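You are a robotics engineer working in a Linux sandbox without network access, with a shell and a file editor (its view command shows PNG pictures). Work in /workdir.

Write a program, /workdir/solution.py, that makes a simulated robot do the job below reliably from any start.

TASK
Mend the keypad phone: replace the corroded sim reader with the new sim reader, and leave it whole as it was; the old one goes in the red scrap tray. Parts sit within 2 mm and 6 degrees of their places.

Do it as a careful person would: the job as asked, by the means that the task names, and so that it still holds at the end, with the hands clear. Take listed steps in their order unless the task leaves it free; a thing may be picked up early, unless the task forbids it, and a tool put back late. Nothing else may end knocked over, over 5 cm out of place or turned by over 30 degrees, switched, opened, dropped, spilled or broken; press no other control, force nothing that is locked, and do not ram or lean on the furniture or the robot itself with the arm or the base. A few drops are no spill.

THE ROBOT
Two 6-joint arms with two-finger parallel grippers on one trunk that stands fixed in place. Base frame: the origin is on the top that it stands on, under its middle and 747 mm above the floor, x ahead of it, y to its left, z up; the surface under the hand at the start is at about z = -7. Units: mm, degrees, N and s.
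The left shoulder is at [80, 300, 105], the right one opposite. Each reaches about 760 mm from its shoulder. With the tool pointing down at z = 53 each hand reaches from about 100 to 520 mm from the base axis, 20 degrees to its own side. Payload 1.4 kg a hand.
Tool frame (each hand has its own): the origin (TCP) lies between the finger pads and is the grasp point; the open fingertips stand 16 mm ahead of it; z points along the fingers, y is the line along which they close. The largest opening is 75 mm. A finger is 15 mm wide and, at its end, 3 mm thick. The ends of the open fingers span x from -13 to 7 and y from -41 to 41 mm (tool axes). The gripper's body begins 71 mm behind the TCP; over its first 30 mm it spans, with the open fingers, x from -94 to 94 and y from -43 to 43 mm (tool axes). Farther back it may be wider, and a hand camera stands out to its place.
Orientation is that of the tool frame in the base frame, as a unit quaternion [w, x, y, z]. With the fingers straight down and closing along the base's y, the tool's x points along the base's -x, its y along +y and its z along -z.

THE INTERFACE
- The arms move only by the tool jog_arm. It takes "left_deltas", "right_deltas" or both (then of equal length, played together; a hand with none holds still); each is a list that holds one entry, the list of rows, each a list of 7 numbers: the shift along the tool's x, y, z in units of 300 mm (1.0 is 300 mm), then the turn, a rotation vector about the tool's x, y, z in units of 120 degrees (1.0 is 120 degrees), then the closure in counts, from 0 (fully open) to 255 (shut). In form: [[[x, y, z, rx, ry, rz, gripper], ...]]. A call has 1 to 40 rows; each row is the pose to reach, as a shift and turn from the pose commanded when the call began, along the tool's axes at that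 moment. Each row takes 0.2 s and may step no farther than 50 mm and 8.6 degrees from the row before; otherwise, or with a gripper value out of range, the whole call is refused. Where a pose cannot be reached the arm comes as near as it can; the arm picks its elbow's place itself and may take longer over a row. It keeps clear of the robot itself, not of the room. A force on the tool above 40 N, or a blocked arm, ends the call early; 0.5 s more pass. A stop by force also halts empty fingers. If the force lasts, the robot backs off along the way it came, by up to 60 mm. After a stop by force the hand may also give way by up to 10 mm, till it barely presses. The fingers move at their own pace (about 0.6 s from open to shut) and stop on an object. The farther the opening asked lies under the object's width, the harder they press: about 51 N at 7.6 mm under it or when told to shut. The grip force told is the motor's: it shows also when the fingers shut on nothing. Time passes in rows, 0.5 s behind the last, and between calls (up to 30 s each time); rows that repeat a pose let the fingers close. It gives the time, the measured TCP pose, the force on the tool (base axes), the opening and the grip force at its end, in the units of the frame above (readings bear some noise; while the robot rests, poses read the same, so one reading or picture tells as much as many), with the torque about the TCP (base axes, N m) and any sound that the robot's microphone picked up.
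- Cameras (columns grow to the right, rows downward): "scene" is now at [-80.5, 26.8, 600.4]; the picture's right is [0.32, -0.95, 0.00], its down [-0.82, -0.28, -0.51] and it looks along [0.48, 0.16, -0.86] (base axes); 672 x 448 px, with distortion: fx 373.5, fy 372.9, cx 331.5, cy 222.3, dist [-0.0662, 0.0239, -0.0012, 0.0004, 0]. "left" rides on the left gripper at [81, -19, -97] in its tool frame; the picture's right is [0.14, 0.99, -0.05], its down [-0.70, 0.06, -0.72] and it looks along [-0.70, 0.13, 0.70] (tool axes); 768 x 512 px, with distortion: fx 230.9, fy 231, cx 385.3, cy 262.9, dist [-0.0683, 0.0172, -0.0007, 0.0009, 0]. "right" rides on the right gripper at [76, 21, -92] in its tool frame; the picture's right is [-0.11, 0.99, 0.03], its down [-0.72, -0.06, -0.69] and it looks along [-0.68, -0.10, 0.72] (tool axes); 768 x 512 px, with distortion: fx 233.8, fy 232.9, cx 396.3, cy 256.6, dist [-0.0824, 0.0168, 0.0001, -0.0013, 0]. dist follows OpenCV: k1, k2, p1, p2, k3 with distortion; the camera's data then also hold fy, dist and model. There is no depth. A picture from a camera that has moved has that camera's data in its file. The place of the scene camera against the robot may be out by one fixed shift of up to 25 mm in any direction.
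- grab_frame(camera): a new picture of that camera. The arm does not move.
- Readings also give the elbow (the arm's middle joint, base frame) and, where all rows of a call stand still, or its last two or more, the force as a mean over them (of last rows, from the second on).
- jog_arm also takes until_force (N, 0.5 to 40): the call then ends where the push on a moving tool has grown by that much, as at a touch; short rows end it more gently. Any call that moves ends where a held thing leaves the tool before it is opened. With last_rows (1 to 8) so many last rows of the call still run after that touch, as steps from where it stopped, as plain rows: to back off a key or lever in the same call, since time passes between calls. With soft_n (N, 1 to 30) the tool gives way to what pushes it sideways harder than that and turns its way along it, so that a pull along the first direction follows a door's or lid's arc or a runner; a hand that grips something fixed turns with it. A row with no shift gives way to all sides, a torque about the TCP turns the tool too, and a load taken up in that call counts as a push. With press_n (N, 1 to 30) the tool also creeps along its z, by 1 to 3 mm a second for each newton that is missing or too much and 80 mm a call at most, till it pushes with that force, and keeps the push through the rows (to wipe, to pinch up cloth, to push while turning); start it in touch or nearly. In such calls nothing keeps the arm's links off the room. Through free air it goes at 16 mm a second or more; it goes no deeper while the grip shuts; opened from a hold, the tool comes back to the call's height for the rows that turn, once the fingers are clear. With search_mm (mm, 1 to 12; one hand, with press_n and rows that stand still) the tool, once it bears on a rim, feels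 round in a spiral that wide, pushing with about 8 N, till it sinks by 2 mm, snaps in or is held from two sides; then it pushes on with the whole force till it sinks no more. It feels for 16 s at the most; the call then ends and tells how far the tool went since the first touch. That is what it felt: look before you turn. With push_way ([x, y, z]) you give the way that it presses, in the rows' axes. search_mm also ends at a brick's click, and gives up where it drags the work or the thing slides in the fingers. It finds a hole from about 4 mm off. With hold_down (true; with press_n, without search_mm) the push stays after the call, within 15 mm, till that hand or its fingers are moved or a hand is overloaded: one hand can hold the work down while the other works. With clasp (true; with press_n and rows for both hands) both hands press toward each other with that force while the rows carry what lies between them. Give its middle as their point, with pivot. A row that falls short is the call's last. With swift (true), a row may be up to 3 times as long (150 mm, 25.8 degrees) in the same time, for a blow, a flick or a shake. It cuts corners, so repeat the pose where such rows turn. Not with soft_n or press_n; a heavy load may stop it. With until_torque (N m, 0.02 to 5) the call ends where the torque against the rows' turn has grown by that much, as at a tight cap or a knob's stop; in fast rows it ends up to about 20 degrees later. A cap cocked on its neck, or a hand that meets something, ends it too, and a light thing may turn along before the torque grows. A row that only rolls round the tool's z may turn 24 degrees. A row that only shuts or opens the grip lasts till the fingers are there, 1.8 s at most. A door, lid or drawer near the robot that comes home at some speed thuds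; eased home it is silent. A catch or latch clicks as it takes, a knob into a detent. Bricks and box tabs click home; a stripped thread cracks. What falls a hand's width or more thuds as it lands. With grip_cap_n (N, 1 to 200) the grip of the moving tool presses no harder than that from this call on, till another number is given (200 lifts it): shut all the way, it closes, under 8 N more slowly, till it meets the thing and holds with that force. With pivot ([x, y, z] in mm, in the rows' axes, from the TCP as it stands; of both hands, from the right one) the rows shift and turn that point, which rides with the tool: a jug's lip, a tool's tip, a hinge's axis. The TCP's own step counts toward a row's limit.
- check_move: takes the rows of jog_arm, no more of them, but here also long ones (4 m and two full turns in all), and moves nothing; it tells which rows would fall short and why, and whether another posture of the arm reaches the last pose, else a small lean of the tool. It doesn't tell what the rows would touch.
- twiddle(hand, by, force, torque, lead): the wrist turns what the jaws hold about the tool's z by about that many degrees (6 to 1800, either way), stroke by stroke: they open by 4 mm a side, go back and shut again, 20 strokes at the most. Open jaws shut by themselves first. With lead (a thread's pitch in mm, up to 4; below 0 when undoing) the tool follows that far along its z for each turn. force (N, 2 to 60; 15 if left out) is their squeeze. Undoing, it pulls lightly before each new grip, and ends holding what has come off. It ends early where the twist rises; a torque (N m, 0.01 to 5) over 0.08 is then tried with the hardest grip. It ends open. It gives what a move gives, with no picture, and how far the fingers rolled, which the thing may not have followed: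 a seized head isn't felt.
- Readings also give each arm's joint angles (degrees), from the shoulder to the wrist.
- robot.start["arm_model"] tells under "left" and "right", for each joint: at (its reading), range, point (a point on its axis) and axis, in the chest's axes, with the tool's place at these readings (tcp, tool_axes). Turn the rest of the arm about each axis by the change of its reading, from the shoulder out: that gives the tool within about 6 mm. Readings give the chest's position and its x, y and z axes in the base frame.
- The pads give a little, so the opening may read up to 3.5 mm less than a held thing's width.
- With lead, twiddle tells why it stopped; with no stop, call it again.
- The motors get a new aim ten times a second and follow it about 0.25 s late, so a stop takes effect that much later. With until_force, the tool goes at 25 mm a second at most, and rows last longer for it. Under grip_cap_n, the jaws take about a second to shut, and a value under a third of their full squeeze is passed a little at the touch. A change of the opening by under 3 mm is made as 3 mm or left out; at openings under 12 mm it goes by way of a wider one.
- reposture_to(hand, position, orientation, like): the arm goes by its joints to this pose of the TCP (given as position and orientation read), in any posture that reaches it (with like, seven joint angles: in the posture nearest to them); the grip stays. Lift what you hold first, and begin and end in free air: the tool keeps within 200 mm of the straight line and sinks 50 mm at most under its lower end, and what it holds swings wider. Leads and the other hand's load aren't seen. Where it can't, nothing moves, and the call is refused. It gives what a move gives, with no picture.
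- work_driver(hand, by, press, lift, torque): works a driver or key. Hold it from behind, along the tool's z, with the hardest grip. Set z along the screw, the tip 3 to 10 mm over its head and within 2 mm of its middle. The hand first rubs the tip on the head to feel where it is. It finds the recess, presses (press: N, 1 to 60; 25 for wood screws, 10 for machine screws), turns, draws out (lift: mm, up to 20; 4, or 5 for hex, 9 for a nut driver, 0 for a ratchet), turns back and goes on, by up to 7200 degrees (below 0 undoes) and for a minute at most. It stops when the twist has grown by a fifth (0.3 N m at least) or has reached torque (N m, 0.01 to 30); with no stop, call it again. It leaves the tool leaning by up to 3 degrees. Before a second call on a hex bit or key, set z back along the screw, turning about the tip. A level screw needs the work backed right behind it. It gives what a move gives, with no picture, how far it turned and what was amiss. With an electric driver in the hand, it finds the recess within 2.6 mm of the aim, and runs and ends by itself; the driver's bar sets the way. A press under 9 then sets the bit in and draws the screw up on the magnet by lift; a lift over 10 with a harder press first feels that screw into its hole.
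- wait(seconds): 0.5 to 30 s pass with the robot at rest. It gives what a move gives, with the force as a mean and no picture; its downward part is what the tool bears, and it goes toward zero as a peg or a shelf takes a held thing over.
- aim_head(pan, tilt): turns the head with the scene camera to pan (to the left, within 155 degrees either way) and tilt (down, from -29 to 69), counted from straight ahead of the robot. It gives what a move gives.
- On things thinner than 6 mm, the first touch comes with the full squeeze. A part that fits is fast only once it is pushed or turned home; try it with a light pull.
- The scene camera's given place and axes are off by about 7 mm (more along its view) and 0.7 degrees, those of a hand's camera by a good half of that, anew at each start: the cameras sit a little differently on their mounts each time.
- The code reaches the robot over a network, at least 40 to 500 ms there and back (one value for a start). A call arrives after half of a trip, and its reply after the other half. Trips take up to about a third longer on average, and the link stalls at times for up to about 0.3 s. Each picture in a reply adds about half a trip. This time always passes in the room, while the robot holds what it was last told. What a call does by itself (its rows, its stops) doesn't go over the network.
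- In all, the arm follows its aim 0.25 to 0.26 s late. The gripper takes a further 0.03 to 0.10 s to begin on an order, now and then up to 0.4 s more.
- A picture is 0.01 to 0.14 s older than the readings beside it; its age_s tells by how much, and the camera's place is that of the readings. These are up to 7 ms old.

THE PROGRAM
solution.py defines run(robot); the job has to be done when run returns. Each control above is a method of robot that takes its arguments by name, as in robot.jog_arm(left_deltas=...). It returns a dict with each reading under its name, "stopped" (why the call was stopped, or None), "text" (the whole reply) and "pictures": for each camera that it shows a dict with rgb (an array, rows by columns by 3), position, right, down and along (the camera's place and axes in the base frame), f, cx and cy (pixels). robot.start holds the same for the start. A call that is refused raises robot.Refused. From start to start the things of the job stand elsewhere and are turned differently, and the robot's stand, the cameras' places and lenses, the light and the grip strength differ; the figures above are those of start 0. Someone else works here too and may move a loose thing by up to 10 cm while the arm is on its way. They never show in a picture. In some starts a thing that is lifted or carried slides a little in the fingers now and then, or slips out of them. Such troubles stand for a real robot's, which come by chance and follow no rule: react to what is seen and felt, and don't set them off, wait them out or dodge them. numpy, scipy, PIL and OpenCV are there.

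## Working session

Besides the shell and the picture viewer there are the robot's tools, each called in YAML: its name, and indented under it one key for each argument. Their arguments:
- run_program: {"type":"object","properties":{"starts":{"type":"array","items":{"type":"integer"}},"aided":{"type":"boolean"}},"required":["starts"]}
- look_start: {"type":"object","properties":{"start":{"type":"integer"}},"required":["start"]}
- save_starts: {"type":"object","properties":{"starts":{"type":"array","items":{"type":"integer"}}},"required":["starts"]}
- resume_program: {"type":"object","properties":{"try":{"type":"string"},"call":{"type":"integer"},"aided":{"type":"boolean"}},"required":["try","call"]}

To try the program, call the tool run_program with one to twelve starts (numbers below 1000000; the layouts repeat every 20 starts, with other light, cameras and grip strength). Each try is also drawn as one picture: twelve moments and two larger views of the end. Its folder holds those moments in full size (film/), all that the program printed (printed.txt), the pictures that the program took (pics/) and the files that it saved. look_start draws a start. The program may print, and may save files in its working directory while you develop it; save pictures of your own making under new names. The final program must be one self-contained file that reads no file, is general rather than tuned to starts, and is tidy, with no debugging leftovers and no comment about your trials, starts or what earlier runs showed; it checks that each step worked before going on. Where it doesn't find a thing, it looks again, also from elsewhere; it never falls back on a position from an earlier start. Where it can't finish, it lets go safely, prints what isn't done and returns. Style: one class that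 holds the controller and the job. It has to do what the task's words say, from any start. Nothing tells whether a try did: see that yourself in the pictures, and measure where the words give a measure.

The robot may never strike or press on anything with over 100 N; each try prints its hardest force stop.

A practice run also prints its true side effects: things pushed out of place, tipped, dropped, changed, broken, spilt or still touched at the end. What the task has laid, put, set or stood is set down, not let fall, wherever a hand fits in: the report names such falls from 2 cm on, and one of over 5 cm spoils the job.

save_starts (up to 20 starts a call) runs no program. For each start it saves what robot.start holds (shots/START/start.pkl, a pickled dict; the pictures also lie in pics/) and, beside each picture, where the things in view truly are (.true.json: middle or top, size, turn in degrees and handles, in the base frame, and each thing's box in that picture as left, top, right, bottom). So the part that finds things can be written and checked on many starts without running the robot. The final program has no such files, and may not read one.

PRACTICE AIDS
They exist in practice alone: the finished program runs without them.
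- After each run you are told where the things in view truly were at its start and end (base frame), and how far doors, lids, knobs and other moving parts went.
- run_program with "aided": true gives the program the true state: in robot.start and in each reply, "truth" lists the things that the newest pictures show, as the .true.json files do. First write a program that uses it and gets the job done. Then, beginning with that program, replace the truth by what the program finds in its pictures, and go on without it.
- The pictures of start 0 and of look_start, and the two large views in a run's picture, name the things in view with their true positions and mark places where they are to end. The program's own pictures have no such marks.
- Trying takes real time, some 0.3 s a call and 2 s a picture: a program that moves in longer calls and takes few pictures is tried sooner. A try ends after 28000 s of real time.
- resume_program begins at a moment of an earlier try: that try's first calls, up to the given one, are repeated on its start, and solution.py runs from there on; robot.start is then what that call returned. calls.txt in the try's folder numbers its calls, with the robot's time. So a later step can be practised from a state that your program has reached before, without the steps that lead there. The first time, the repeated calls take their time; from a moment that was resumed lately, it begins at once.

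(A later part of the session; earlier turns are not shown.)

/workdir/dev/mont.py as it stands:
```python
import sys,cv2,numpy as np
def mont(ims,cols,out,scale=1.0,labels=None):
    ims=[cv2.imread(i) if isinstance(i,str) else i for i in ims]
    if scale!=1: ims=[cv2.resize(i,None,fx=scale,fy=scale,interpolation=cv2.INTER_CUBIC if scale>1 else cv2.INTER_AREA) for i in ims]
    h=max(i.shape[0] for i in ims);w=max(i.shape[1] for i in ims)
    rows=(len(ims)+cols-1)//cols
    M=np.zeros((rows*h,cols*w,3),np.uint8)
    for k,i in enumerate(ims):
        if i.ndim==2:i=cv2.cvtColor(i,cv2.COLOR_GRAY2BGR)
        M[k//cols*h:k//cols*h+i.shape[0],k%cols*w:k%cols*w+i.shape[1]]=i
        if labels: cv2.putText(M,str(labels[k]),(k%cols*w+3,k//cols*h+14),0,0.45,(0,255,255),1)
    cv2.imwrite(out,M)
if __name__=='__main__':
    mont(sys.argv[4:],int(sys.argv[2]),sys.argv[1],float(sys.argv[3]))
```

```bash
cd /workdir && cat src/d_arm.py
```

```text
# ---------------------------------------------------------------- the job

class PhoneRepair:
    """The left arm's controller, what is known of the bench, and the steps of the repair.

    Places are kept in the phone's frame. A step that goes wrong raises RuntimeError.
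    """

    def __init__(self, robot):
        self.robot = robot
        self.reply = robot.start
        self.base = np.eye(4)
        self.scene_base = np.eye(4)
        self.offsets = np.zeros(6)
        self.trim = np.zeros(6)
        self.scale = 1.0
        self.places = {}
        self.held = None
        self.in_hand = np.eye(4)
        self.closure = 0.0
        self.slack = JOINT_SLACK.copy()
        self.droop = np.zeros(6)
        self.play = np.zeros(6)
        self.readings = self.read_joints()
        self.aim = self.readings.copy()
        self.in_step = True
        self.mount = inv(self.read_hand("left")) @ make_view(robot.start["pictures"]["left"]).camera

    # ------------------------------------------------------------ kinematics

    def read_hand(self, side):
        w, x, y, z = self.reply[side + "_orientation"]
        return frame(Rotation.from_quat([x, y, z, w]).as_matrix(), self.reply[side + "_position"]) @ TOOL_TO_HAND

    def read_joints(self):
        """The joint readings, sharpened by the finer reading of the tool's position."""
        joints = np.array(self.reply["left_joint angles"])[JOINTS]
        hand, jacobian = self.forward(joints)
        miss = self.read_hand("left")[:3, 3] - hand[:3, 3]
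        return joints + jacobian[:3].T @ np.linalg.solve(jacobian[:3] @ jacobian[:3].T + 3 * np.eye(3), miss)

    def forward(self, joints):
        """The hand's pose in the base frame at these angles, and its change for a degree of each joint."""
        model = self.robot.start["arm_model"]["left"]
        chain = frame(np.array(self.robot.start["chest axes"]).T, self.robot.start["chest position"])
        axes, points = [], []
        for index, angle in zip(JOINTS, joints):
            axis, point = unit(np.array(model["axis"][index])), np.array(model["point"][index])
            axes.append(chain[:3, :3] @ axis)
            points.append(apply(chain, point))
            turn = cv2.Rodrigues(axis * np.radians(angle - model["at"][index]))[0]
            chain = chain @ frame(turn, point - turn @ point)
        left, _, right = np.linalg.svd(np.array(model["tool_axes"]).T)
        hand = chain @ frame(left @ right, model["tcp"]) @ TOOL_TO_HAND
        return hand, np.c_[np.radians(np.cross(axes, hand[:3, 3] - points)), axes].T

    def hand_at(self, joints):
        """Where the hand truly is at these angles, as far as the pictures have told."""
        return moved(self.base @ self.forward(joints + self.offsets)[0], self.trim)

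    def jacobian(self, joints):
        return np.kron(np.eye(2), self.base[:3, :3]) @ self.forward(joints + self.offsets)[1]

    def joints_for(self, goal, joints=None):
        """Joint angles, clear of their ends, that put the hand at a pose; None if there are none."""
        ends = np.array(self.robot.start["arm_model"]["left"]["range"])[JOINTS] + (3.5, -3.5)
        ends[2, 0] += 15
        joints = self.joints if joints is None else joints
        weights = np.array([1, 1, 1, 3, 3, 3])
        for _ in range(40):
            miss, jacobian = gap(self.hand_at(joints), goal) * weights, self.jacobian(joints) * weights[:, None]
            step = np.linalg.solve(jacobian.T @ jacobian + 0.01 * np.eye(6), jacobian.T @ miss)
            last, joints = joints, np.clip(joints + step / max(1, np.abs(step).max() / 15), *ends.T)
            if np.abs(joints - last).max() < 0.002:
                break
        return joints if norm(miss) < 0.1 else None

    @property
    def joints(self):
        return self.readings + self.play

    @property
    def hand(self):
        return self.hand_at(self.joints)

    @property
    def opening(self):
        return self.reply["left_gripper_width"]

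    @property
    def shoulder(self):
        point = self.robot.start["arm_model"]["left"]["point"][0]
        return apply(self.base, np.add(self.robot.start["chest position"], point))

    # ------------------------------------------------------------ motion

    @staticmethod
    def deltas(start, poses, closure):
        """Rows for the robot that lead from one hand pose through others."""
        steps = (numbers(TOOL_TO_HAND @ inv(start) @ goal @ inv(TOOL_TO_HAND)) for goal in poses)
        return [[[*(step / np.repeat([300, 120], 3)).tolist(), float(closure)] for step in steps]]

    def jog(self, side, start, path, closure, **options):
        """Send a path of hand poses in the base frame. Gives whether it was followed to its end."""
        rows, last = [], start
        for goal in path:
            step = gap(last, goal)
            count = int(max(norm(step[:3]) / 40, norm(step[3:]) / 8)) + 1
            rows += [moved(last, step * (k + 1) / count) for k in range(count)]
            last = goal
        for first in range(0, len(rows), 40):
            batch = rows[first:first + 40]
            self.reply = self.robot.jog_arm(**{side + "_deltas": self.deltas(start, batch, closure)}, **options)
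            if self.reply["stopped"] or "out of reach" in self.reply["text"]:
                return False
            start = batch[-1]
        return True

    def drive(self, aims, **options):
        """Command the left arm through these joint angles. Gives whether the command got to their end."""
        path = [self.forward(aim)[0] for aim in aims]
        done = self.jog("left", self.forward(self.aim)[0], path, self.closure, **options)
        before, self.readings = self.readings, self.read_joints()
        self.play = np.clip(self.play + before - self.readings, -JOINT_BACKLASH, JOINT_BACKLASH)
        self.aim = aims[-1] if done else self.readings + self.droop
        self.in_step = self.in_step and done
        return done

    def feel_slack(self):
        """Rock the joints in free air to learn how far they trail the command, and where that lies."""
        swing = np.array([1, 1, -1, -1, 1, 1]) * (JOINT_SLACK + 1)
        middle, lags = self.aim, []
        for sign in (1, -1, 1, -1):
            self.drive([middle + sign * swing * share for share in (0.4, 0.8, 1, 1, 1)])
            lags.append(self.aim - self.readings)
        self.slack = np.abs(lags[0] - lags[1] + lags[2] - lags[3]) / 4
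        self.aim = self.aim - np.mean(lags, axis=0)
        self.droop = np.zeros(6)
        self.in_step = True

    def lead(self, joints, way):
        """The command that brings the joints to these angles, each turning its way or left at ease."""
        return joints + self.droop + way * (self.slack + JOINT_BACKLASH) - self.play * (1 - np.abs(way))

    def load(self, force):
        """The lead of the command that makes a blocked hand push upward with this force."""
        return np.degrees(np.degrees(self.jacobian(self.joints)[2]) * force / 1000 / JOINT_STIFFNESS)

    def step_joints(self, change):
        """Turn some of the joints by small angles, and learn from how far they get."""
        goal, way = self.joints + change, np.sign(change)
        aim = self.lead(goal, way)
        if self.drive([aim - change / 2] + [aim] * 3 + [aim - way * self.slack] * 2):
            self.droop += np.abs(way) * np.clip(0.35 * (goal - self.joints), -0.15, 0.15)

    def settle(self, goal, tolerance, tries=6):
        """Creep to a nearby pose, each time with those joints whose scatter costs least."""
        for left in range(tries, 0, -1):
            weights = self.weights(tolerance)
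            miss, jacobian = weights @ gap(self.hand, goal), weights @ self.jacobian(self.joints)
            if norm(miss) < 1.2:
                return
            options = []
            for used in list(product((0, 1), repeat=6))[1:]:
                change = np.linalg.lstsq(jacobian * used, miss, rcond=1e-6)[0] * used
                scatter = np.sum((jacobian * used * JOINT_SCATTER) ** 2)
                options.append((np.sum((jacobian @ change - miss) ** 2) + scatter / left, change))
            self.step_joints(min(options, key=lambda option: option[0])[1])

    def arc(self):
        """The hand's move for each millimetre that the shoulder alone raises it."""
        column = self.jacobian(self.joints)[:, 1]
        return column / column[2]

    def weights(self, tolerance):
        """Weighs a miss of the hand; along the shoulder's arc it counts as a miss in height only."""
        shear = np.eye(6)
        shear[:2, 2] = -self.arc()[:2]
        return shear / np.array(tolerance)[:, None]

    def sink(self, expected, most):
        """Lower the hand by the shoulder alone, which keeps it on a known arc, until it rests lightly
        on something. Gives how far it sank."""
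        start, height, way = self.joints, self.hand[2, 3], np.eye(6)[1]
        rate = -self.jacobian(start)[2, 1]
        turned = 0.0
        for turn in np.arange(expected / rate + 0.3, most / rate + 1.2, 0.45):
            ramp = np.linspace(turned, turn, int((turn - turned) * rate / 2.5) + 2)[1:]
            self.drive([self.lead(start + way * angle, way) for angle in (*ramp, turn, turn)])
            turned = turn
            if turn - (self.joints - start)[1] > 0.75:
                break
        return height - self.hand[2, 3]

    def glide(self, *goals):
        """Move in straight lines through poses."""
        aims, last, joints = [], self.hand, self.joints
        for goal in goals:
            step = gap(last, goal)
            count = int(max(norm(step[:3]) / 22, norm(step[3:]) / 5.5)) + 1
            for share in np.r_[np.arange(count) + 0.4, count - 0.2, count] / count:
                ahead = self.joints_for(moved(last, step * share), joints)
                if ahead is None:
                    raise RuntimeError("a pose is out of the arm's reach")
                way = np.clip((ahead - joints) / 0.03, -1, 1)
                aims.append(self.lead(ahead, way))
                joints = ahead
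            last = goal
        if not self.drive(aims + [aims[-1]] * 2 + [aims[-1] - way * self.slack]):
            raise RuntimeError(self.reply["stopped"] or "the arm fell short of a pose")

    def route(self, goal):
        """Waypoints that rise, cross over and come down to a pose; None if the arm can't follow them."""
        start, clear = self.hand, CARRY_HEIGHT + self.overhang()
        up, over = (raised(end, max(clear - end[2, 3], 0)) for end in (start, goal))
        there = self.joints_for(over)
        if there is None:
            return None
        middle = (up[:3, 3] + over[:3, 3]) / 2
        outward = (middle - self.shoulder)[:2]
        way = [up, over, goal]
        if norm(gap(up, over)) > 60:
            middle[:2] += unit(outward) * max(180 - norm(outward), 0)
            way.insert(1, frame(self.hand_at((self.joints + there) / 2)[:3, :3], middle))
        way = [point for last, point in zip([start] + way, way) if norm(gap(last, point)) > 1e-6] or [goal]
        angles = [self.joints]
        for point in way:
            angles.append(self.joints_for(point, angles[-1]))
            if angles[-1] is None:
                return None
        rows = self.deltas(self.forward(self.aim)[0], [self.forward(a)[0] for a in angles[1:]], self.closure)
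        return way if "every row is in reach" in self.robot.check_move(left_deltas=rows)["text"] else None

    def travel(self, goals):
        """Go, over everything on the table, to the first of these poses that the arm can reach."""
        if not self.in_step:
            self.rise(70)
            self.feel_slack()
        for goal in goals:
            way = self.route(goal)
            if way:
                self.glide(*way)
                return True
        return False

    def rise(self, height):
        """Lift the hand to this height, by the shoulder alone if it can't go straight up."""
        lift = height - self.hand[2, 3]
        if lift > 0 and self.joints_for(raised(self.hand, lift)) is not None:
            self.glide(raised(self.hand, lift))
        elif lift > 0:
            self.step_joints(np.eye(6)[1] * lift / self.jacobian(self.joints)[2, 1])

    def set_opening(self, opening):
        """Open or shut the fingers while the joints are at ease."""
        self.closure = np.clip(255 * (1 - opening / FULL_OPENING), 0, 255)
        self.drive([self.readings + self.droop] * 4, grip_cap_n=GRIP_FORCE)
```

```bash
cd /workdir && cat src/e_see.py
```

```text
    # ------------------------------------------------------------ seeing

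    def slabs(self, name):
        return [Slab(*(np.array(slab[:7]) * self.scale), slab.shade) for slab in SHAPES[name]]

    def body(self, name):
        return self.slabs(name)[0]

    def seat(self, name):
        return pose(PARTS[name].seat_x * self.scale, 0, PARTS[name].seat_z * self.scale)

    def overhang(self):
        """How far a held part reaches below the fingertips."""
        return max(-self.body(self.held).foot - self.in_hand[2, 3], 0) if self.held else 0

    def edges(self, view, name, place):
        """The edges of a thing at this place that neither it nor a known part hides."""
        eye, slabs, groups = apply(inv(place), view.camera[:3, 3]), self.slabs(name), []
        for slab in slabs:
            if slab.shade:
                points, normals = slab_outline(slab, eye)
                clear = np.ones(len(points), bool)
                for other in slabs:
                    if other is not slab and other.top > other.foot:
                        clear &= ~hidden_by(other, points, eye, 1.0)
                groups.append(subset(Edges(points, normals, np.cross(normals, (0, 0, 1)),
                                           np.full(len(points), SHADES.index(slab.shade))), clear))
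        edges = Edges(*map(np.concatenate, zip(*groups)))
        clear = in_sight(view, edge_pixels(view, edges, place)[0])
        for other, where in self.places.items():
            if other != name:
                points, eye = apply(inv(where) @ place, edges.points), apply(inv(where), view.camera[:3, 3])
                clear &= ~hidden_by(self.body(other), points, eye, 1.5)
        return subset(edges, clear)

    def track(self, view, name, place, freedom, reach=5):
        """Find a thing near where it is expected. Gives its place and the share of its edges found."""
        turns = span(1.5 * freedom[5], 2) if freedom[5] > 1 else (0,)
        shifts = level_shifts(reach, max(reach / 12, 0.7))
        rough = search_edges(view, self.edges(view, name, place), place, shifts, turns)[0]
        return fit_edges(view, self.edges(view, name, rough), rough, freedom, prior=place)

    def scene_view(self):
        view = make_view(self.robot.grab_frame(camera="scene")["pictures"]["scene"])
        view.camera = self.scene_base @ view.camera
        return view

    def snap(self):
        """A picture of the hand's camera, placed by the joint readings."""
        view = make_view(self.robot.grab_frame(camera="left")["pictures"]["left"])
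        view.camera = self.hand @ self.mount
        view.blocked = finger_mask(view, self.hand, self.opening, 3)
        return view

    def look(self):
        """Take a picture; learn from it how a held part sits and, near the phone, where the hand is."""
        view = self.snap()
        if self.held:
            self.check_grip()
            place, share = self.track(view, self.held, self.hand @ self.in_hand, (4, 1, 1, 1, 2, 1))
            if share > 0.5:
                self.in_hand = inv(self.hand) @ place
            self.places[self.held] = self.hand @ self.in_hand
            self.note("held", share, numbers(self.in_hand))  #DEV
        if norm(self.hand[:2, 3]) < 70:
            place, share = self.track(view, "phone", np.eye(4), (3, 3, 3, 0.5, 0.5, 0.5))
            before = self.trim  #DEV
            if share > 0.5:
                self.trim = gap(self.base @ self.forward(self.joints + self.offsets)[0], inv(place) @ self.hand)
                view.camera = self.hand @ self.mount
            self.note("phone", share, self.trim - before)  #DEV
        if self.held:
            self.places[self.held] = self.hand @ self.in_hand
        return view

    def find_phone(self):
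        """Find the phone in its vice with the head camera, and make its frame the frame of the job."""
        for pan in (0, 25, -25):
            self.robot.aim_head(pan=pan, tilt=62)
            view = self.scene_view()
            room, found = table_room(view), []
            points, normals = slab_outline(self.body("phone"), np.zeros(3))
            for score, place in scan_level(view, self.slabs("closed phone"), (300, 0, -5), 450, 3, range(-90, 90, 5)):
                place, share = fit_edges(view, self.edges(view, "closed phone", place), place, (9, 9, 0.1, 0.1, 0.1, 5))
                bare = np.mean(room(apply(place, points + 25 * normals)) > 0)
                back = project(view, apply(inv(view.camera) @ place, level_shifts(12, 4) * (3, 1, 0) + (0, 0, 38)))
                teal = np.mean(view.layers[(SHADES.index("teal"), *cells(view, back))] > 0.2)
                self.note("phone?", score, share, bare, teal, numbers(place))  #DEV
                if score > 0.3 and bare > 0.3 and teal > 0.7:
                    found.append((score + bare, place))
            if found:
                self.base = self.scene_base = inv(max(found, key=lambda entry: entry[0])[1])
                return
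        raise RuntimeError("the phone was not found")

    def see_fingers(self, view):
        """Find the fingertips in a picture. Gives how the camera sits on the hand, or None."""
        view = SimpleNamespace(**{**vars(view), "blocked": np.zeros_like(view.blocked)})
        sight = unit(self.mount[:3, 3])
        axes = np.array([(0, 1, 0), np.cross(sight, (0, 1, 0)), sight])
        shifts = np.array(list(product(span(12, 0.8), span(12, 0.8), span(15, 3)))) @ axes
        hand = search_edges(view, finger_edges(view, self.hand, self.opening), self.hand, shifts)[0]
        hand, share = fit_edges(view, finger_edges(view, hand, self.opening), hand, (9, 9, 9, 0.2, 0.1, 0.2))
        self.note("fingers", share, numbers(inv(hand) @ view.camera))  #DEV
        return inv(hand) @ view.camera if share > 0.85 else None

    def calibrate(self):
        """View the phone from several sides to learn the camera's mount, the joints' offsets and the
        phone's true place and size."""
        sightings, mounts = [], []
        for stand in (pose(-10, 0, 105, ry=-14), pose(-35, 40, 75, rz=-25), pose(-35, -35, 72, rz=25),
                      pose(-25, 0, 70, rx=-15), pose(-25, 0, 70, rx=10), pose(-5, 0, 58)):
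            if not self.travel([stand, pose(-10, 0, -12) @ stand, pose(20, 0, 0) @ stand]):
                continue
            view = self.snap()
            mount = self.see_fingers(view)
            if mount is not None:
                mounts.append(mount)
                self.mount = mounts[0] @ pose(*np.median([numbers(inv(mounts[0]) @ m) for m in mounts], axis=0))
                view.camera = self.hand @ self.mount
                view.blocked = finger_mask(view, self.hand, self.opening, 3)
            fits = []
            for height in (0,) if sightings else (-12, 0, 12):
                place = scan_level(view, self.slabs("closed phone"), (0, 0, height), 150, 3, span(12, 3), 1)[0][1]
                for reaches in ((12, 8, 5), (4, 2.5, 1.5)):
                    place, share = fit_edges(view, self.edges(view, "closed phone", place), place,
                                             (20, 20, 20, 4, 4, 5), reaches)
                fits.append((share, place))
            share, place = max(fits, key=lambda entry: entry[0])
            self.note("cal", share, numbers(place))  #DEV
            if share > 0.65:
                sightings.append((self.joints, inv(view.camera) @ place))
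                self.base = inv(place) @ self.base
        if len(sightings) < 2 or not mounts:
            raise RuntimeError("the hand's camera could not make out the phone and the fingers")

        def misses(x):
            rows = []
            for joints, seen in sightings:
                hand = inv(self.mount @ frame(seen[:3, :3], seen[:3, 3] * (1 + x[12] / 100)))
                rows.append(gap(pose(*x[:6]) @ self.scene_base @ self.forward(joints + x[6:12])[0], hand))
            return np.r_[np.ravel(np.array(rows) / np.repeat([0.5, 0.25], 3)),
                         x / np.r_[20, 20, 20, 0.4, 0.4, 3, np.full(6, 1.5), 4]]

        best = least_squares(misses, np.zeros(13)).x
        self.note("kin", best, np.std(misses(best)[:-13]))  #DEV
        self.base, self.offsets, self.scale = pose(*best[:6]) @ self.scene_base, best[6:12], 1 + best[12] / 100

    def recognise(self, view, name, spot):
        """Search a picture for a part that lies anywhere near a spot. Gives its place, or None."""
        body, found = self.body(name), []
        cell, turn = np.clip(body.half_y / 11, 0.8, 2.2), 10 if PARTS[name].reversible else 5
        turns = range(-90, 90 if PARTS[name].reversible else 270, turn)
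        for level in (0, 16, 32):
            for _, place in scan_level(view, self.slabs(name), (*spot[:2], level - body.foot), 150, cell, turns, 2):
                for reaches in ((5, 3), (3, 2, 1.5)):
                    place, share = fit_edges(view, self.edges(view, name, place), place, (9, 9, 9, 3, 3, 9), reaches)
                found.append((self.likeness(view, name, place, share), place))
        likeness, place = max(found, key=lambda entry: entry[0])
        self.note("recognise", name, np.array(sorted(f[0] for f in found)[::-1]), numbers(place))  #DEV
        return place if likeness > 0.55 else None

    def likeness(self, view, name, place, share):
        """How well a picture bears out a part at a place where this share of its edges was found."""
        edges = self.edges(view, name, place)
        whole = sum(len(slab_outline(slab, np.zeros(3))[0]) for slab in self.slabs(name) if slab.shade)
        if len(edges.points) < 0.55 * whole or not -8 < place[2, 3] + self.body(name).foot < 50:
            return 0.0
        return min(share, 1.3 * search_edges(view, edges, place, np.zeros((1, 3)))[1])

    def spots(self, name):
        """Places worth a look for a lost part: where it was, what the head camera suggests, all the rest."""
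        if name in self.places:
            yield self.places[name][:3, 3]
        body = self.body(name)
        slabs = [slab for slab in self.slabs(name) if slab.half_y > 5]
        turns = range(0, 180 if PARTS[name].reversible else 360, 10)
        hints = scan_level(self.scene_view(), slabs, (-50, 80, 12), 360, max(body.half_y / 9, 1.5), turns, 4)
        yield from (place[:3, 3] for _, place in hints)
        grid = apply(self.base, [(x, y, 0) for x in (200, 290) for y in range(-140, 520, 160)])
        yield from sorted(grid, key=lambda spot: norm(spot - self.hand[:3, 3]))

    def see(self, name):
        """Take a picture and confirm that a part is where it was, or nearly."""
        view, known = self.look(), self.places[name]
        seated = norm(gap(known, self.seat(name))[:3]) < 3
        place, share = self.track(view, name, known, (2, 2, 0.3, 0.5, 0.5, 2) if seated else (5, 5, 3, 1.5, 1.5, 5))
        likeness = self.likeness(view, name, place, share)
        self.note("see", name, share, likeness, numbers(place), gap(known, place))  #DEV
        if likeness > 0.5:
            self.places[name] = place
        return likeness > 0.5

    def view_from_above(self, spot):
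        """Bring the hand's camera over a spot, staying on the robot's side of it."""
        stands = (pose(*spot[:2], 62, rz=turn) @ pose(-back) for back in (15, 60) for turn in (0, -35, 35))
        return self.travel(stand for stand in stands if stand[0, 3] < 40 or abs(stand[1, 3]) > 150)

    def find(self, name):
        """Look for a part in one place after another."""
        for spot in self.spots(name):
            if self.view_from_above(spot):
                place = self.recognise(self.look(), name, spot)
                if place is not None:
                    self.places[name] = place
                    return
        raise RuntimeError(f"the {name} was not found")
```

```bash
cd /workdir && cat src/f_job.py; cat build.sh n.sh py.sh; cat dev/trial.py
```

```text
    # ------------------------------------------------------------ handling

    def servo(self, goal, tolerance, watch=None, rounds=4):
        """Creep and look by turns until the hand is at the pose that goal() gives."""
        for _ in range(rounds):
            self.settle(goal(), tolerance)
            if watch is None:
                self.look()
            elif not self.see(watch):
                raise RuntimeError(f"the {watch} is no longer where it was")
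            if norm(self.weights(tolerance) @ gap(self.hand, goal())) < 1.7:
                break
        self.note("servo", gap(goal(), self.hand))  #DEV

    def grip_pose(self, name, height):
        """The hand's pose across a part, with the fingertips this far over its top."""
        place = self.places[name]
        if tilt(place) < 5:
            place = pose(*place[:3, 3], rz=heading(place))
        outward = (place[:3, 3] - self.shoulder)[:2]
        facing = unit(outward) + unit(self.base[:2, 0])
        return place @ pose(z=height, rz=0 if place[:2, 0] @ facing > 0 else 180)

    def approach(self, name):
        """Bring the hand over a part and see it there; search for it if it isn't."""
        for _ in range(3):
            if name in self.places:
                if not self.travel([self.grip_pose(name, 14)]):
                    raise RuntimeError(f"the {name} is out of reach")
                if self.see(name):
                    return
            self.find(name)
        raise RuntimeError(f"the {name} can't be made out")

    def feel_top(self, name):
        """Rest the nearly shut fingertips on a part. Gives how far over its supposed top they stop."""
        self.set_opening(4)
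        self.glide(moved(self.grip_pose(name, 0), 6 * self.arc()))
        self.settle(moved(self.grip_pose(name, 0), 6 * self.arc()), ROUGH)
        self.sink(4, 12)
        self.look()
        excess = apply(inv(self.places[name]), self.hand[:3, 3])[2]
        self.note("top", name, excess, numbers(inv(self.places[name]) @ self.hand))  #DEV
        self.step_joints(np.eye(6)[1] * 7 / self.jacobian(self.joints)[2, 1])
        return excess

    def check_grip(self):
        if self.opening < 2 * self.body(self.held).half_y - 5:
            name, self.held = self.held, None
            raise RuntimeError(f"the {name} slipped out of the fingers")

    def pick(self, name):
        """Take a part, from its seat or from where it lies."""
        self.set_opening(2 * self.body(name).half_y + 14)
        self.approach(name)
        seated = norm(gap(self.places[name], self.seat(name))[:3]) < 3
        width, depth = 2 * self.body(name).half_y, PARTS[name].grip_depth
        excess = self.feel_top(name)
        self.set_opening(width + 12)
        tolerance = FINE if PARTS[name].reversible else ROUGH
        for _ in range(4):
            self.servo(lambda: self.grip_pose(name, excess - depth), tolerance)
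            self.set_opening(0)
            self.note("grip", name, width, depth)  #DEV
            if -3 < self.opening - width < 0.8:
                break
            depth += 0.6 if self.opening < width else -0.6
            self.set_opening(width + 12)
        else:
            raise RuntimeError(f"the fingers got no hold of the {name}")
        self.held, self.in_hand = name, inv(self.hand) @ self.places[name]
        self.look()
        if seated:
            self.pull()
        self.rise(CARRY_HEIGHT + self.overhang())
        self.look()

    def pull(self):
        """Pull harder and harder until the held part leaves its seat."""
        rest, height = self.readings + self.droop, self.hand[2, 3]
        for force in range(6, 42, 3):
            self.drive([rest + self.load(force)] * 2)
            self.check_grip()
            if self.hand[2, 3] > height + 7:
                self.note("pulled", force)  #DEV
                return
        raise RuntimeError(f"the {self.held} does not come out")

    def press(self):
        """Push down harder and harder until something clicks. Gives whether it did."""
        rest, clicked = self.readings + self.droop, False
        for force in (10, 16, 22, 28, 34, 38):
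            done = self.drive([rest - self.load(force)] * 3)
            clicked = "click" in self.reply["text"]
            self.note("press", force)  #DEV
            if clicked or not done:
                break
        self.drive([self.readings + self.droop - self.load(force * share) for share in (0.5, 0.2, 0.1)])
        return clicked

    def release(self):
        name, self.held = self.held, None
        self.places[name] = self.hand @ self.in_hand
        self.set_opening(2 * self.body(name).half_y + 14)

    # ------------------------------------------------------------ steps

    def park(self, name):
        """Lay the held part on a bare piece of the table."""
        body, room = self.body(name), table_room(self.scene_view())
        outline = [(x, y, 0) for x in np.linspace(-body.half_x, body.half_x, 7) for y in (-body.half_y, 0, body.half_y)]
        fingers = [(x, y * (body.half_y + 12), 0) for x in (0, 25) for y in (-1, 1)]
        spots = level_shifts(300, 10)
        margin = room(spots[:, None] + np.array(outline + fingers)).min(1)
        reach = norm((spots - self.shoulder)[:, :2], axis=1)
        worth = (np.minimum(margin, 25) + np.minimum(room(spots + (100, 0, 0)), 6) - norm(spots, axis=1) / 25
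                 - np.maximum(np.abs(reach - 290) - 60, 0) / 8 - np.maximum(spots[:, 0], 0) / 10)
        best = [spots[k] for k in np.argsort(-worth)[:150] if margin[k] > 5]
        if not self.travel(pose(*spot[:2], 8 - body.foot) @ inv(self.in_hand) for spot in best):
            raise RuntimeError(f"there is no room to lay the {name} down")
        self.look()
        sunk = self.sink(6, 20)
        self.note("parked", sunk, numbers(self.hand @ self.in_hand))  #DEV
        self.release()
        self.rise(self.hand[2, 3] + 18)
        if not self.see(name):
            self.find(name)

    def scrap(self, name):
        """Lay the held part in the red tray."""
        tray = find_tray(self.scene_view())
        if tray is None:
            raise RuntimeError("the scrap tray was not found")
        outward = unit((tray[:3, 3] - self.shoulder) * (1, 1, 0))
        lean_axis = np.cross(outward, (0, 0, 1))
        stands = (pose(*(tray[:3, 3] - 8 * outward + (0, 0, CARRY_HEIGHT)), *(lean * lean_axis)) @ pose(rz=heading(self.base) + turn)
                  for lean in range(0, 65, 6) for turn in ((0, 30) if lean < 15 else (30, 50)))
        if not self.travel(stand for stand in stands if self.joints_for(raised(stand, -30)) is not None):
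            raise RuntimeError("the scrap tray is out of reach")
        again = find_tray(self.look())
        self.note("tray", numbers(tray), None if again is None else numbers(again))  #DEV
        self.glide(raised(self.hand, -28))
        sunk = self.sink(8, 25)
        self.note("scrapped", sunk)  #DEV
        self.release()
        self.rise(CARRY_HEIGHT)
        self.recognise(self.look(), name, self.places[name][:3, 3])

    def fit(self, name):
        """Set the held part into its seat and press it home."""
        seat, pocket = self.seat(name), PARTS[name].pocket

        def entry():
            return moved(raised(seat, pocket) @ inv(self.in_hand), 2 * self.arc())

        if not self.travel([raised(entry(), 6)]):
            raise RuntimeError("the phone is out of reach")
        self.look()
        clicked = False
        for _ in range(3):
            self.servo(entry, ENTRY)
            if pocket > 5:
                pocket = 3
                self.servo(entry, ENTRY)
            self.note("entry", name, gap(seat, self.places[name]))  #DEV
            self.sink(2 + pocket, 6 + pocket)
            self.look()
            self.note("sunk", name, gap(seat, self.places[name]))  #DEV
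            clicked = self.press()
            self.look()
            self.note("pressed", name, clicked, gap(seat, self.places[name]))  #DEV
            if clicked or gap(seat, self.places[name])[2] < 0.8:
                break
            self.step_joints(np.eye(6)[1] * 4 / self.jacobian(self.joints)[2, 1])
        self.release()
        self.rise(seat[2, 3] + 12)
        self.see(name)
        if not clicked:
            self.set_opening(4)
            self.settle(moved(seat, 6 * self.arc()), ROUGH)
            self.sink(4, 12)
            self.note("on top", self.press())
            self.rise(seat[2, 3] + 12)
            self.set_opening(2 * self.body(name).half_y + 14)
            self.see(name)

    def prepare(self):
        """Move the right arm out of the way, draw the left one in, and get to know the phone."""
        self.jog("right", self.read_hand("right"), [pose(260, -420, 110)], 0)
        self.glide(pose(self.shoulder[0] + 215, self.hand[1, 3], 100))
        self.feel_slack()
        self.find_phone()
        self.calibrate()
        self.places = {name: self.seat(name) for name in ("cover", "battery", "old reader")}

    def run(self):
        self.prepare()
        for name, put in (("cover", self.park), ("battery", self.park), ("old reader", self.scrap),
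                          ("new reader", self.fit), ("battery", self.fit), ("cover", self.fit)):
            for attempt in range(3):
                try:
                    if self.held != name:
                        self.pick(name)
                    put(name)
                    break
                except RuntimeError as trouble:
                    print(f"{name}: {trouble}")
                    self.note("TROUBLE", name, trouble)  #DEV
                    if self.held and self.opening < 2 * self.body(self.held).half_y - 5:
                        self.held = None
            else:
                return
        self.rise(90)


def run(robot):
    PhoneRepair(robot).run()
#!/bin/bash
cd /workdir
if [ "$1" = final ]; then cat src/*.py | grep -v '#DEV' > solution.py; else cat src/*.py dev/trial.py "$@" > solution.py; fi
python3 -m py_compile solution.py; rm -rf __pycache__; wc -l solution.py
#!/bin/bash
# n.sh run from to [pattern] ; H=1 keeps the hand pose
awk -v a=$2 -v b=$3 '$1>=a && $1<=b' /workdir/runs/$1/notes.txt | grep -E "${4:-.}" | if [ -n "$H" ]; then sed 's/ t [0-9.]*$//'; else sed -E 's/ \| hand .* w ([0-9.]+) t .*/ w\1/'; fi | cut -c1-230
#!/bin/bash
PYTHONPATH=$PYTHONPATH:/workdir/dev exec python3 "$@"


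import pickle, time, traceback
np.set_printoptions(precision=2, suppress=True, linewidth=250)
NOTES = []


def fmt(a):
    if isinstance(a, np.ndarray): return '[' + ' '.join('%.2f' % x for x in a.ravel()) + ']'
    return '%.2f' % a if isinstance(a, float) else str(a)


class Tap:
    def __init__(s, robot):
        s.r = robot; s.start = robot.start; s.Refused = robot.Refused; s.log = [('start', robot.start)]; s.truth = {}; s.job = None
    def __getattr__(s, name):
        def call(**kw):
            rep = getattr(s.r, name)(**kw); r = dict(rep); r['call'] = name
            r['state'] = pickle.dumps({k: v for k, v in vars(s.job).items() if k not in ('robot', 'reply')})
            r['pictures'] = {c: {**p, 'rgb': cv2.imencode('.png', np.asarray(p['rgb']))[1]} for c, p in (rep.get('pictures') or {}).items()}
            tag = '/'.join(f.name for f in traceback.extract_stack() if hasattr(PhoneRepair, f.name) and f.name not in ('run', 'jog', 'drive', 'snap'))
            s.log.append((tag, r))
            x = [l for l in rep['text'].split('\n') if not l.startswith(('left_', 'right_', 'left joints', 'right joints', 'chest', 'head', 'time', 'taken', 'every row'))]
            if x or rep['stopped']: NOTES.append(f"{len(s.log) - 1} ! {tag} {rep['stopped']} {x}")
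            return rep
        return call


def note(s, *a):
    NOTES.append(' '.join(map(fmt, (len(s.robot.log) - 1, *a, '| hand', numbers(s.hand), 'F', s.reply['left_ft_force'], 'w', s.opening, 't', s.reply['time_s']))))


PhoneRepair.note = note


def run(robot):
    t = Tap(robot); s = t.job = PhoneRepair(t)
    try:
        s.run()
    except Exception:
        print(traceback.format_exc()[-700:])
    finally:
        pickle.dump(t.log, open('log.pkl', 'wb')); open('notes.txt', 'w').write('\n'.join(NOTES) + '\n')
```

```bash
cd /workdir; ls runs; ls dev; cat dev/off.py dev/shape.py dev/pics.py dev/ed.py
```

```text
002_start1
003_start0
004_start0
004_start6
004_start9
005_start0
005_start6
005_start9
006_start0
007_start0
008_start0
008_start6
008_start9
009_start0
009_start6
009_start9
010_start0
010_start3
010_start6
010_start9
ba1.py
base.py
e1.py
e2.py
e3.py
e4.py
e5.py
e5r.py
e6r.py
e7.py
ed.py
fing.py
kc.py
kin.py
kin_body.py
mont.py
off.py
off8.py
pics.py
plot.py
poses8.pkl
shape.py
src8
steps.py
trial.py
true0.pkl
true6.pkl
true9.pkl
vis.py
"""offline access to logged runs"""
import sys,glob,pickle,os
os.environ.setdefault('OMP_NUM_THREADS','1')
sys.path.insert(0,'/workdir/dev')
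for _f in sorted(glob.glob('/workdir/src/*.py')): pass
exec(''.join(open(f).read() for f in sorted(glob.glob('/workdir/src/*.py'))))
from mont import mont
np.set_printoptions(precision=2,suppress=True,linewidth=200)
PhoneRepair.note=lambda s,*a:print(*[round(x,2) if isinstance(x,float) else x for x in a]) if getattr(s,'loud',0) else None
class Fake:
    def __init__(s,start):s.start=start;s.pic=start
    def grab_frame(s,camera):
        p=s.pic['pictures'][camera]
        return {'pictures':{camera:{**p,'rgb':cv2.imdecode(p['rgb'],1) if p['rgb'].ndim<3 else p['rgb']}}}
    def aim_head(s,**k):pass
def shots(run,tags=None,cam='left'):
    log=pickle.load(open(f'/workdir/runs/{run}/log.pkl','rb'));out=[];truth={}
    for i,(tag,r) in enumerate(log):
        if 'left_position' in r:last=r
        for t in r.get('truth') or []:truth[t['name']]=t
        if r.get('call')=='grab_frame' and cam in r['pictures'] and (tags is None or (i in tags if isinstance(tags,(list,range)) else tags in tag)):
            j=PhoneRepair(Fake(log[0][1]));j.robot.pic=r;vars(j).update(pickle.loads(r['state']));j.reply=last;j.tag=tag;j.i=i;j.truth=dict(truth);j.run_name=run
            out.append(j)
    return out
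def runs(n):return sorted((os.path.basename(d) for d in glob.glob(f'/workdir/runs/{n:03d}_*')),key=lambda r:int(r.split('start')[1]))
def ortho(v,P,z,x0,x1,y0,y1,res,gain=1,step=10):
    xs=np.arange(x0,x1,1/res);ys=np.arange(y1,y0,-1/res);G=np.stack([*np.meshgrid(xs,ys),np.full((len(ys),len(xs)),z)],-1)
    im=np.ascontiguousarray(np.clip(255*(np.maximum(sample(v.rgb,project(v,apply(inv(v.camera)@P,G))),0)/255)**(1/gain),0,255).astype(np.uint8)[...,::-1])
    if step:
      for x in np.arange(np.ceil(x0/step)*step,x1,step):
        cv2.putText(im,'%d'%x,(int((x-x0)*res)-8,10),0,.35,(0,255,255))
        for y in np.arange(np.ceil(y0/step)*step,y1,step):
            cv2.circle(im,(int(round((x-x0)*res)),int(round((y1-y)*res))),1,(255,0,255),-1);cv2.putText(im,'%d'%y,(0,int((y1-y)*res)+3),0,.35,(0,255,255))
    return im
def draw(v,pts=(),crop=None,k=2,gain=1):
    im=np.ascontiguousarray((255*(v.rgb/255)**(1/gain)).astype(np.uint8)[...,::-1])
    x0,y0,x1,y1=[int(c) for c in crop] if crop is not None else (0,0,*v.size)
    im=cv2.warpAffine(im,np.array([[k,0,k*(.5-x0)-.5],[0,k,k*(.5-y0)-.5]]),(int((x1-x0)*k),int((y1-y0)*k)),flags=cv2.INTER_CUBIC)
    for U,c in zip(pts,[(0,255,255),(255,0,255),(0,0,255),(255,255,0),(0,255,0)]*3):
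        for u in U:
            if abs(u).max()<3000:cv2.circle(im,tuple(int(round(x)) for x in((u-(x0,y0)+.5)*k-.5)*8),8,c,-1,cv2.LINE_AA,3)
    return im
def around(v,p,a,b=None):
    c=project(v,apply(inv(v.camera),p));b=b or a;return(c[0]-a,c[1]-b,c[0]+a,c[1]+b)
def S(k):return np.diag([k,k,k,1.])
import json,time
def start(n):
    st=pickle.load(open(f'/workdir/shots/{n}/start.pkl','rb'));T=json.load(open(glob.glob(f'/workdir/shots/{n}/**/*scene*.true.json',recursive=True)[0]));T=T if isinstance(T,list) else T.get('things',T)
    return st,{t['name']:t for t in T}
STARTS=sorted(int(d) for d in os.listdir('/workdir/shots'))
"""multi-view refinement of slab parameters. model(x)->{name:[Slab]} ; obs=[(job,view,name,place)]"""
from off import *
import off
def rim_of(slab,eye):
    pts,nor=slab_outline(slab,eye);core=np.array([slab.half_x,slab.half_y])-slab.radius
    pl=(pts[:,:2]-(slab.x,slab.y)-slab.radius*nor[:,:2])/np.where(core>1e-6,core,1)
    return pl,nor,pts[:,2]<slab.top-1e-9
def pts_of(slab,rim):
    pl,nor,foot=rim;core=np.array([slab.half_x,slab.half_y])-slab.radius
    return np.c_[(slab.x,slab.y)+pl*core+slab.radius*nor[:,:2],np.where(foot,slab.foot,slab.top)]
def refine(model,x0,obs,rounds=(3,2,1.5),sd=2.):
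    keys=list(x0);x=np.array([x0[k] for k in keys],float);xi=x.copy();M=lambda x:model(SimpleNamespace(**dict(zip(keys,x))))
    poses=[inv(v.camera)@P for j,v,n,P in obs];poses=[frame(m[:3,:3],m[:3,3]/o[0].scale) for m,o in zip(poses,obs)]
    for reach in rounds:
        data=[]
        for (j,v,name,P),m in zip(obs,poses):
            sl=M(x)[name];eye=inv(m)[:3,3];D=[]
            for k,s in enumerate(sl):
                if not s.shade:continue
                rim=rim_of(s,eye);p=pts_of(s,rim);ok=np.ones(len(p),bool)
                for o in sl:
                    if o is not s and o.top>o.foot:ok&=~hidden_by(o,p,eye,1.)
                e=Edges(p,rim[1],np.cross(rim[1],(0,0,1)),np.full(len(p),SHADES.index(s.shade)))
                ok&=in_sight(v,edge_pixels(v,e,v.camera@m)[0])
                if ok.sum()<2:continue
                f,n,w=measure_edges(v,subset(e,ok),v.camera@m,reach);D.append((k,[r[ok] for r in rim],f,n,w))
            data.append(D)
        def res(i,sl,m):
            return np.concatenate([((project(obs[i][1],apply(m,pts_of(sl[k],rim)))-f)*n).sum(1) for k,rim,f,n,w in data[i]])
        for it in range(4):
            H=np.eye(len(x))/sd**2;g=(x-xi)/sd**2;back=[];Ms=[M(x+d) for d in np.eye(len(x))*.01];M0=M(x);stat={}
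            for i,m in enumerate(poses):
                name=obs[i][2];r=res(i,M0[name],m);w0=np.concatenate([d[4] for d in data[i]]);w=w0/(1+(r/(.3*reach))**2)**2*4
                A=np.array([res(i,mm[name],m)-r for mm in Ms]).T/.01;B=np.array([res(i,M0[name],m@pose(*d))-r for d in np.eye(6)*.01]).T/.01
                BB=inv((B.T*w)@B+1e-3*np.eye(6));AB=(A.T*w)@B;H+=(A.T*w)@A-AB@BB@AB.T;g+=(A.T*w)@r-AB@BB@((B.T*w)@r);back.append((BB,AB,(B.T*w)@r))
                a=0
                for d in data[i]:
                    n=len(d[4]);stat.setdefault((name,d[0]),[]).append(np.c_[r[a:a+n],w0[a:a+n]]);a+=n
            dx=-np.linalg.solve(H,g);x=x+dx
            poses=[m@pose(*(-BB@(b+AB.T@dx))) for m,(BB,AB,b) in zip(poses,back)]
    print(' '.join(f'{k}={a:.2f}±{s:.2f}' for k,a,s in zip(keys,x,np.sqrt(np.diag(inv(H))))))
    out=[]
    for k,v in sorted(stat.items()):
        v=np.concatenate(v);ok=(v[:,1]>.2)&(abs(v[:,0])<.8);out.append(f'{k[0]}{k[1]}:{ok.mean():.2f}/{v[ok,0].std():.2f}')
    print(' '.join(out))
    return dict(zip(keys,x)),[v.camera@m for (j,v,n,P),m in zip(obs,poses)]
"""pics.py run i,j,k [half-size mm] : crops round the fingertips with the expected edges"""
from off import *
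ims=[];lab=[];a=sys.argv[1:];size=float(a.pop()) if len(a)%2 else 45
for run,idx in zip(a[::2],a[1::2]):
    idx=range(*map(int,idx.split('-'))) if '-' in idx else [int(x) for x in idx.split(',')]
    for j in shots(run,idx):
        v=j.snap();pts=[]
        if os.environ.get('E'):
            if j.held:j.places[j.held]=j.hand@j.in_hand
            pts=[edge_pixels(v,j.edges(v,n,p),p)[0] for n,p in [('phone',np.eye(4)),*j.places.items()]]
        h=v.focal[0]*size/135
        ims.append(draw(v,pts,crop=around(v,j.hand[:3,3]-(0,0,5),h),k=190/h,gain=1.3) if size else draw(v,pts,k=.62,gain=1.2));lab.append(f'{run[9:]}:{j.i} {j.tag}')
mont(ims,min(len(ims),5 if size else 4),'/workdir/v/a.png',labels=lab)
import glob
def rep(old,new,count=1):
    hits=[f for f in glob.glob('/workdir/src/*.py') if old in open(f).read()]
    assert len(hits)==1,(hits,old)
    s=open(hits[0]).read();assert s.count(old)==count,(s.count(old),old)
    open(hits[0],'w').write(s.replace(old,new))
def fun(name,new):
    """replace a whole function or method"""
    import re
    for f in glob.glob('/workdir/src/*.py'):
        s=open(f).read();m=re.search(r'^( *)def '+name+r'\(',s,re.M)
        if m:
            ind=len(m.group(1));e=re.compile(r'\n+(?= {0,%d}[^ \n])'%ind).search(s,m.end());e=e.start() if e else len(s.rstrip('\n'))
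            new=new.strip('\n')
            open(f,'w').write(s[:m.start()]+new+s[e:] if new else s[:m.start()]+s[e:].lstrip('\n'));return
    raise KeyError(name)
```

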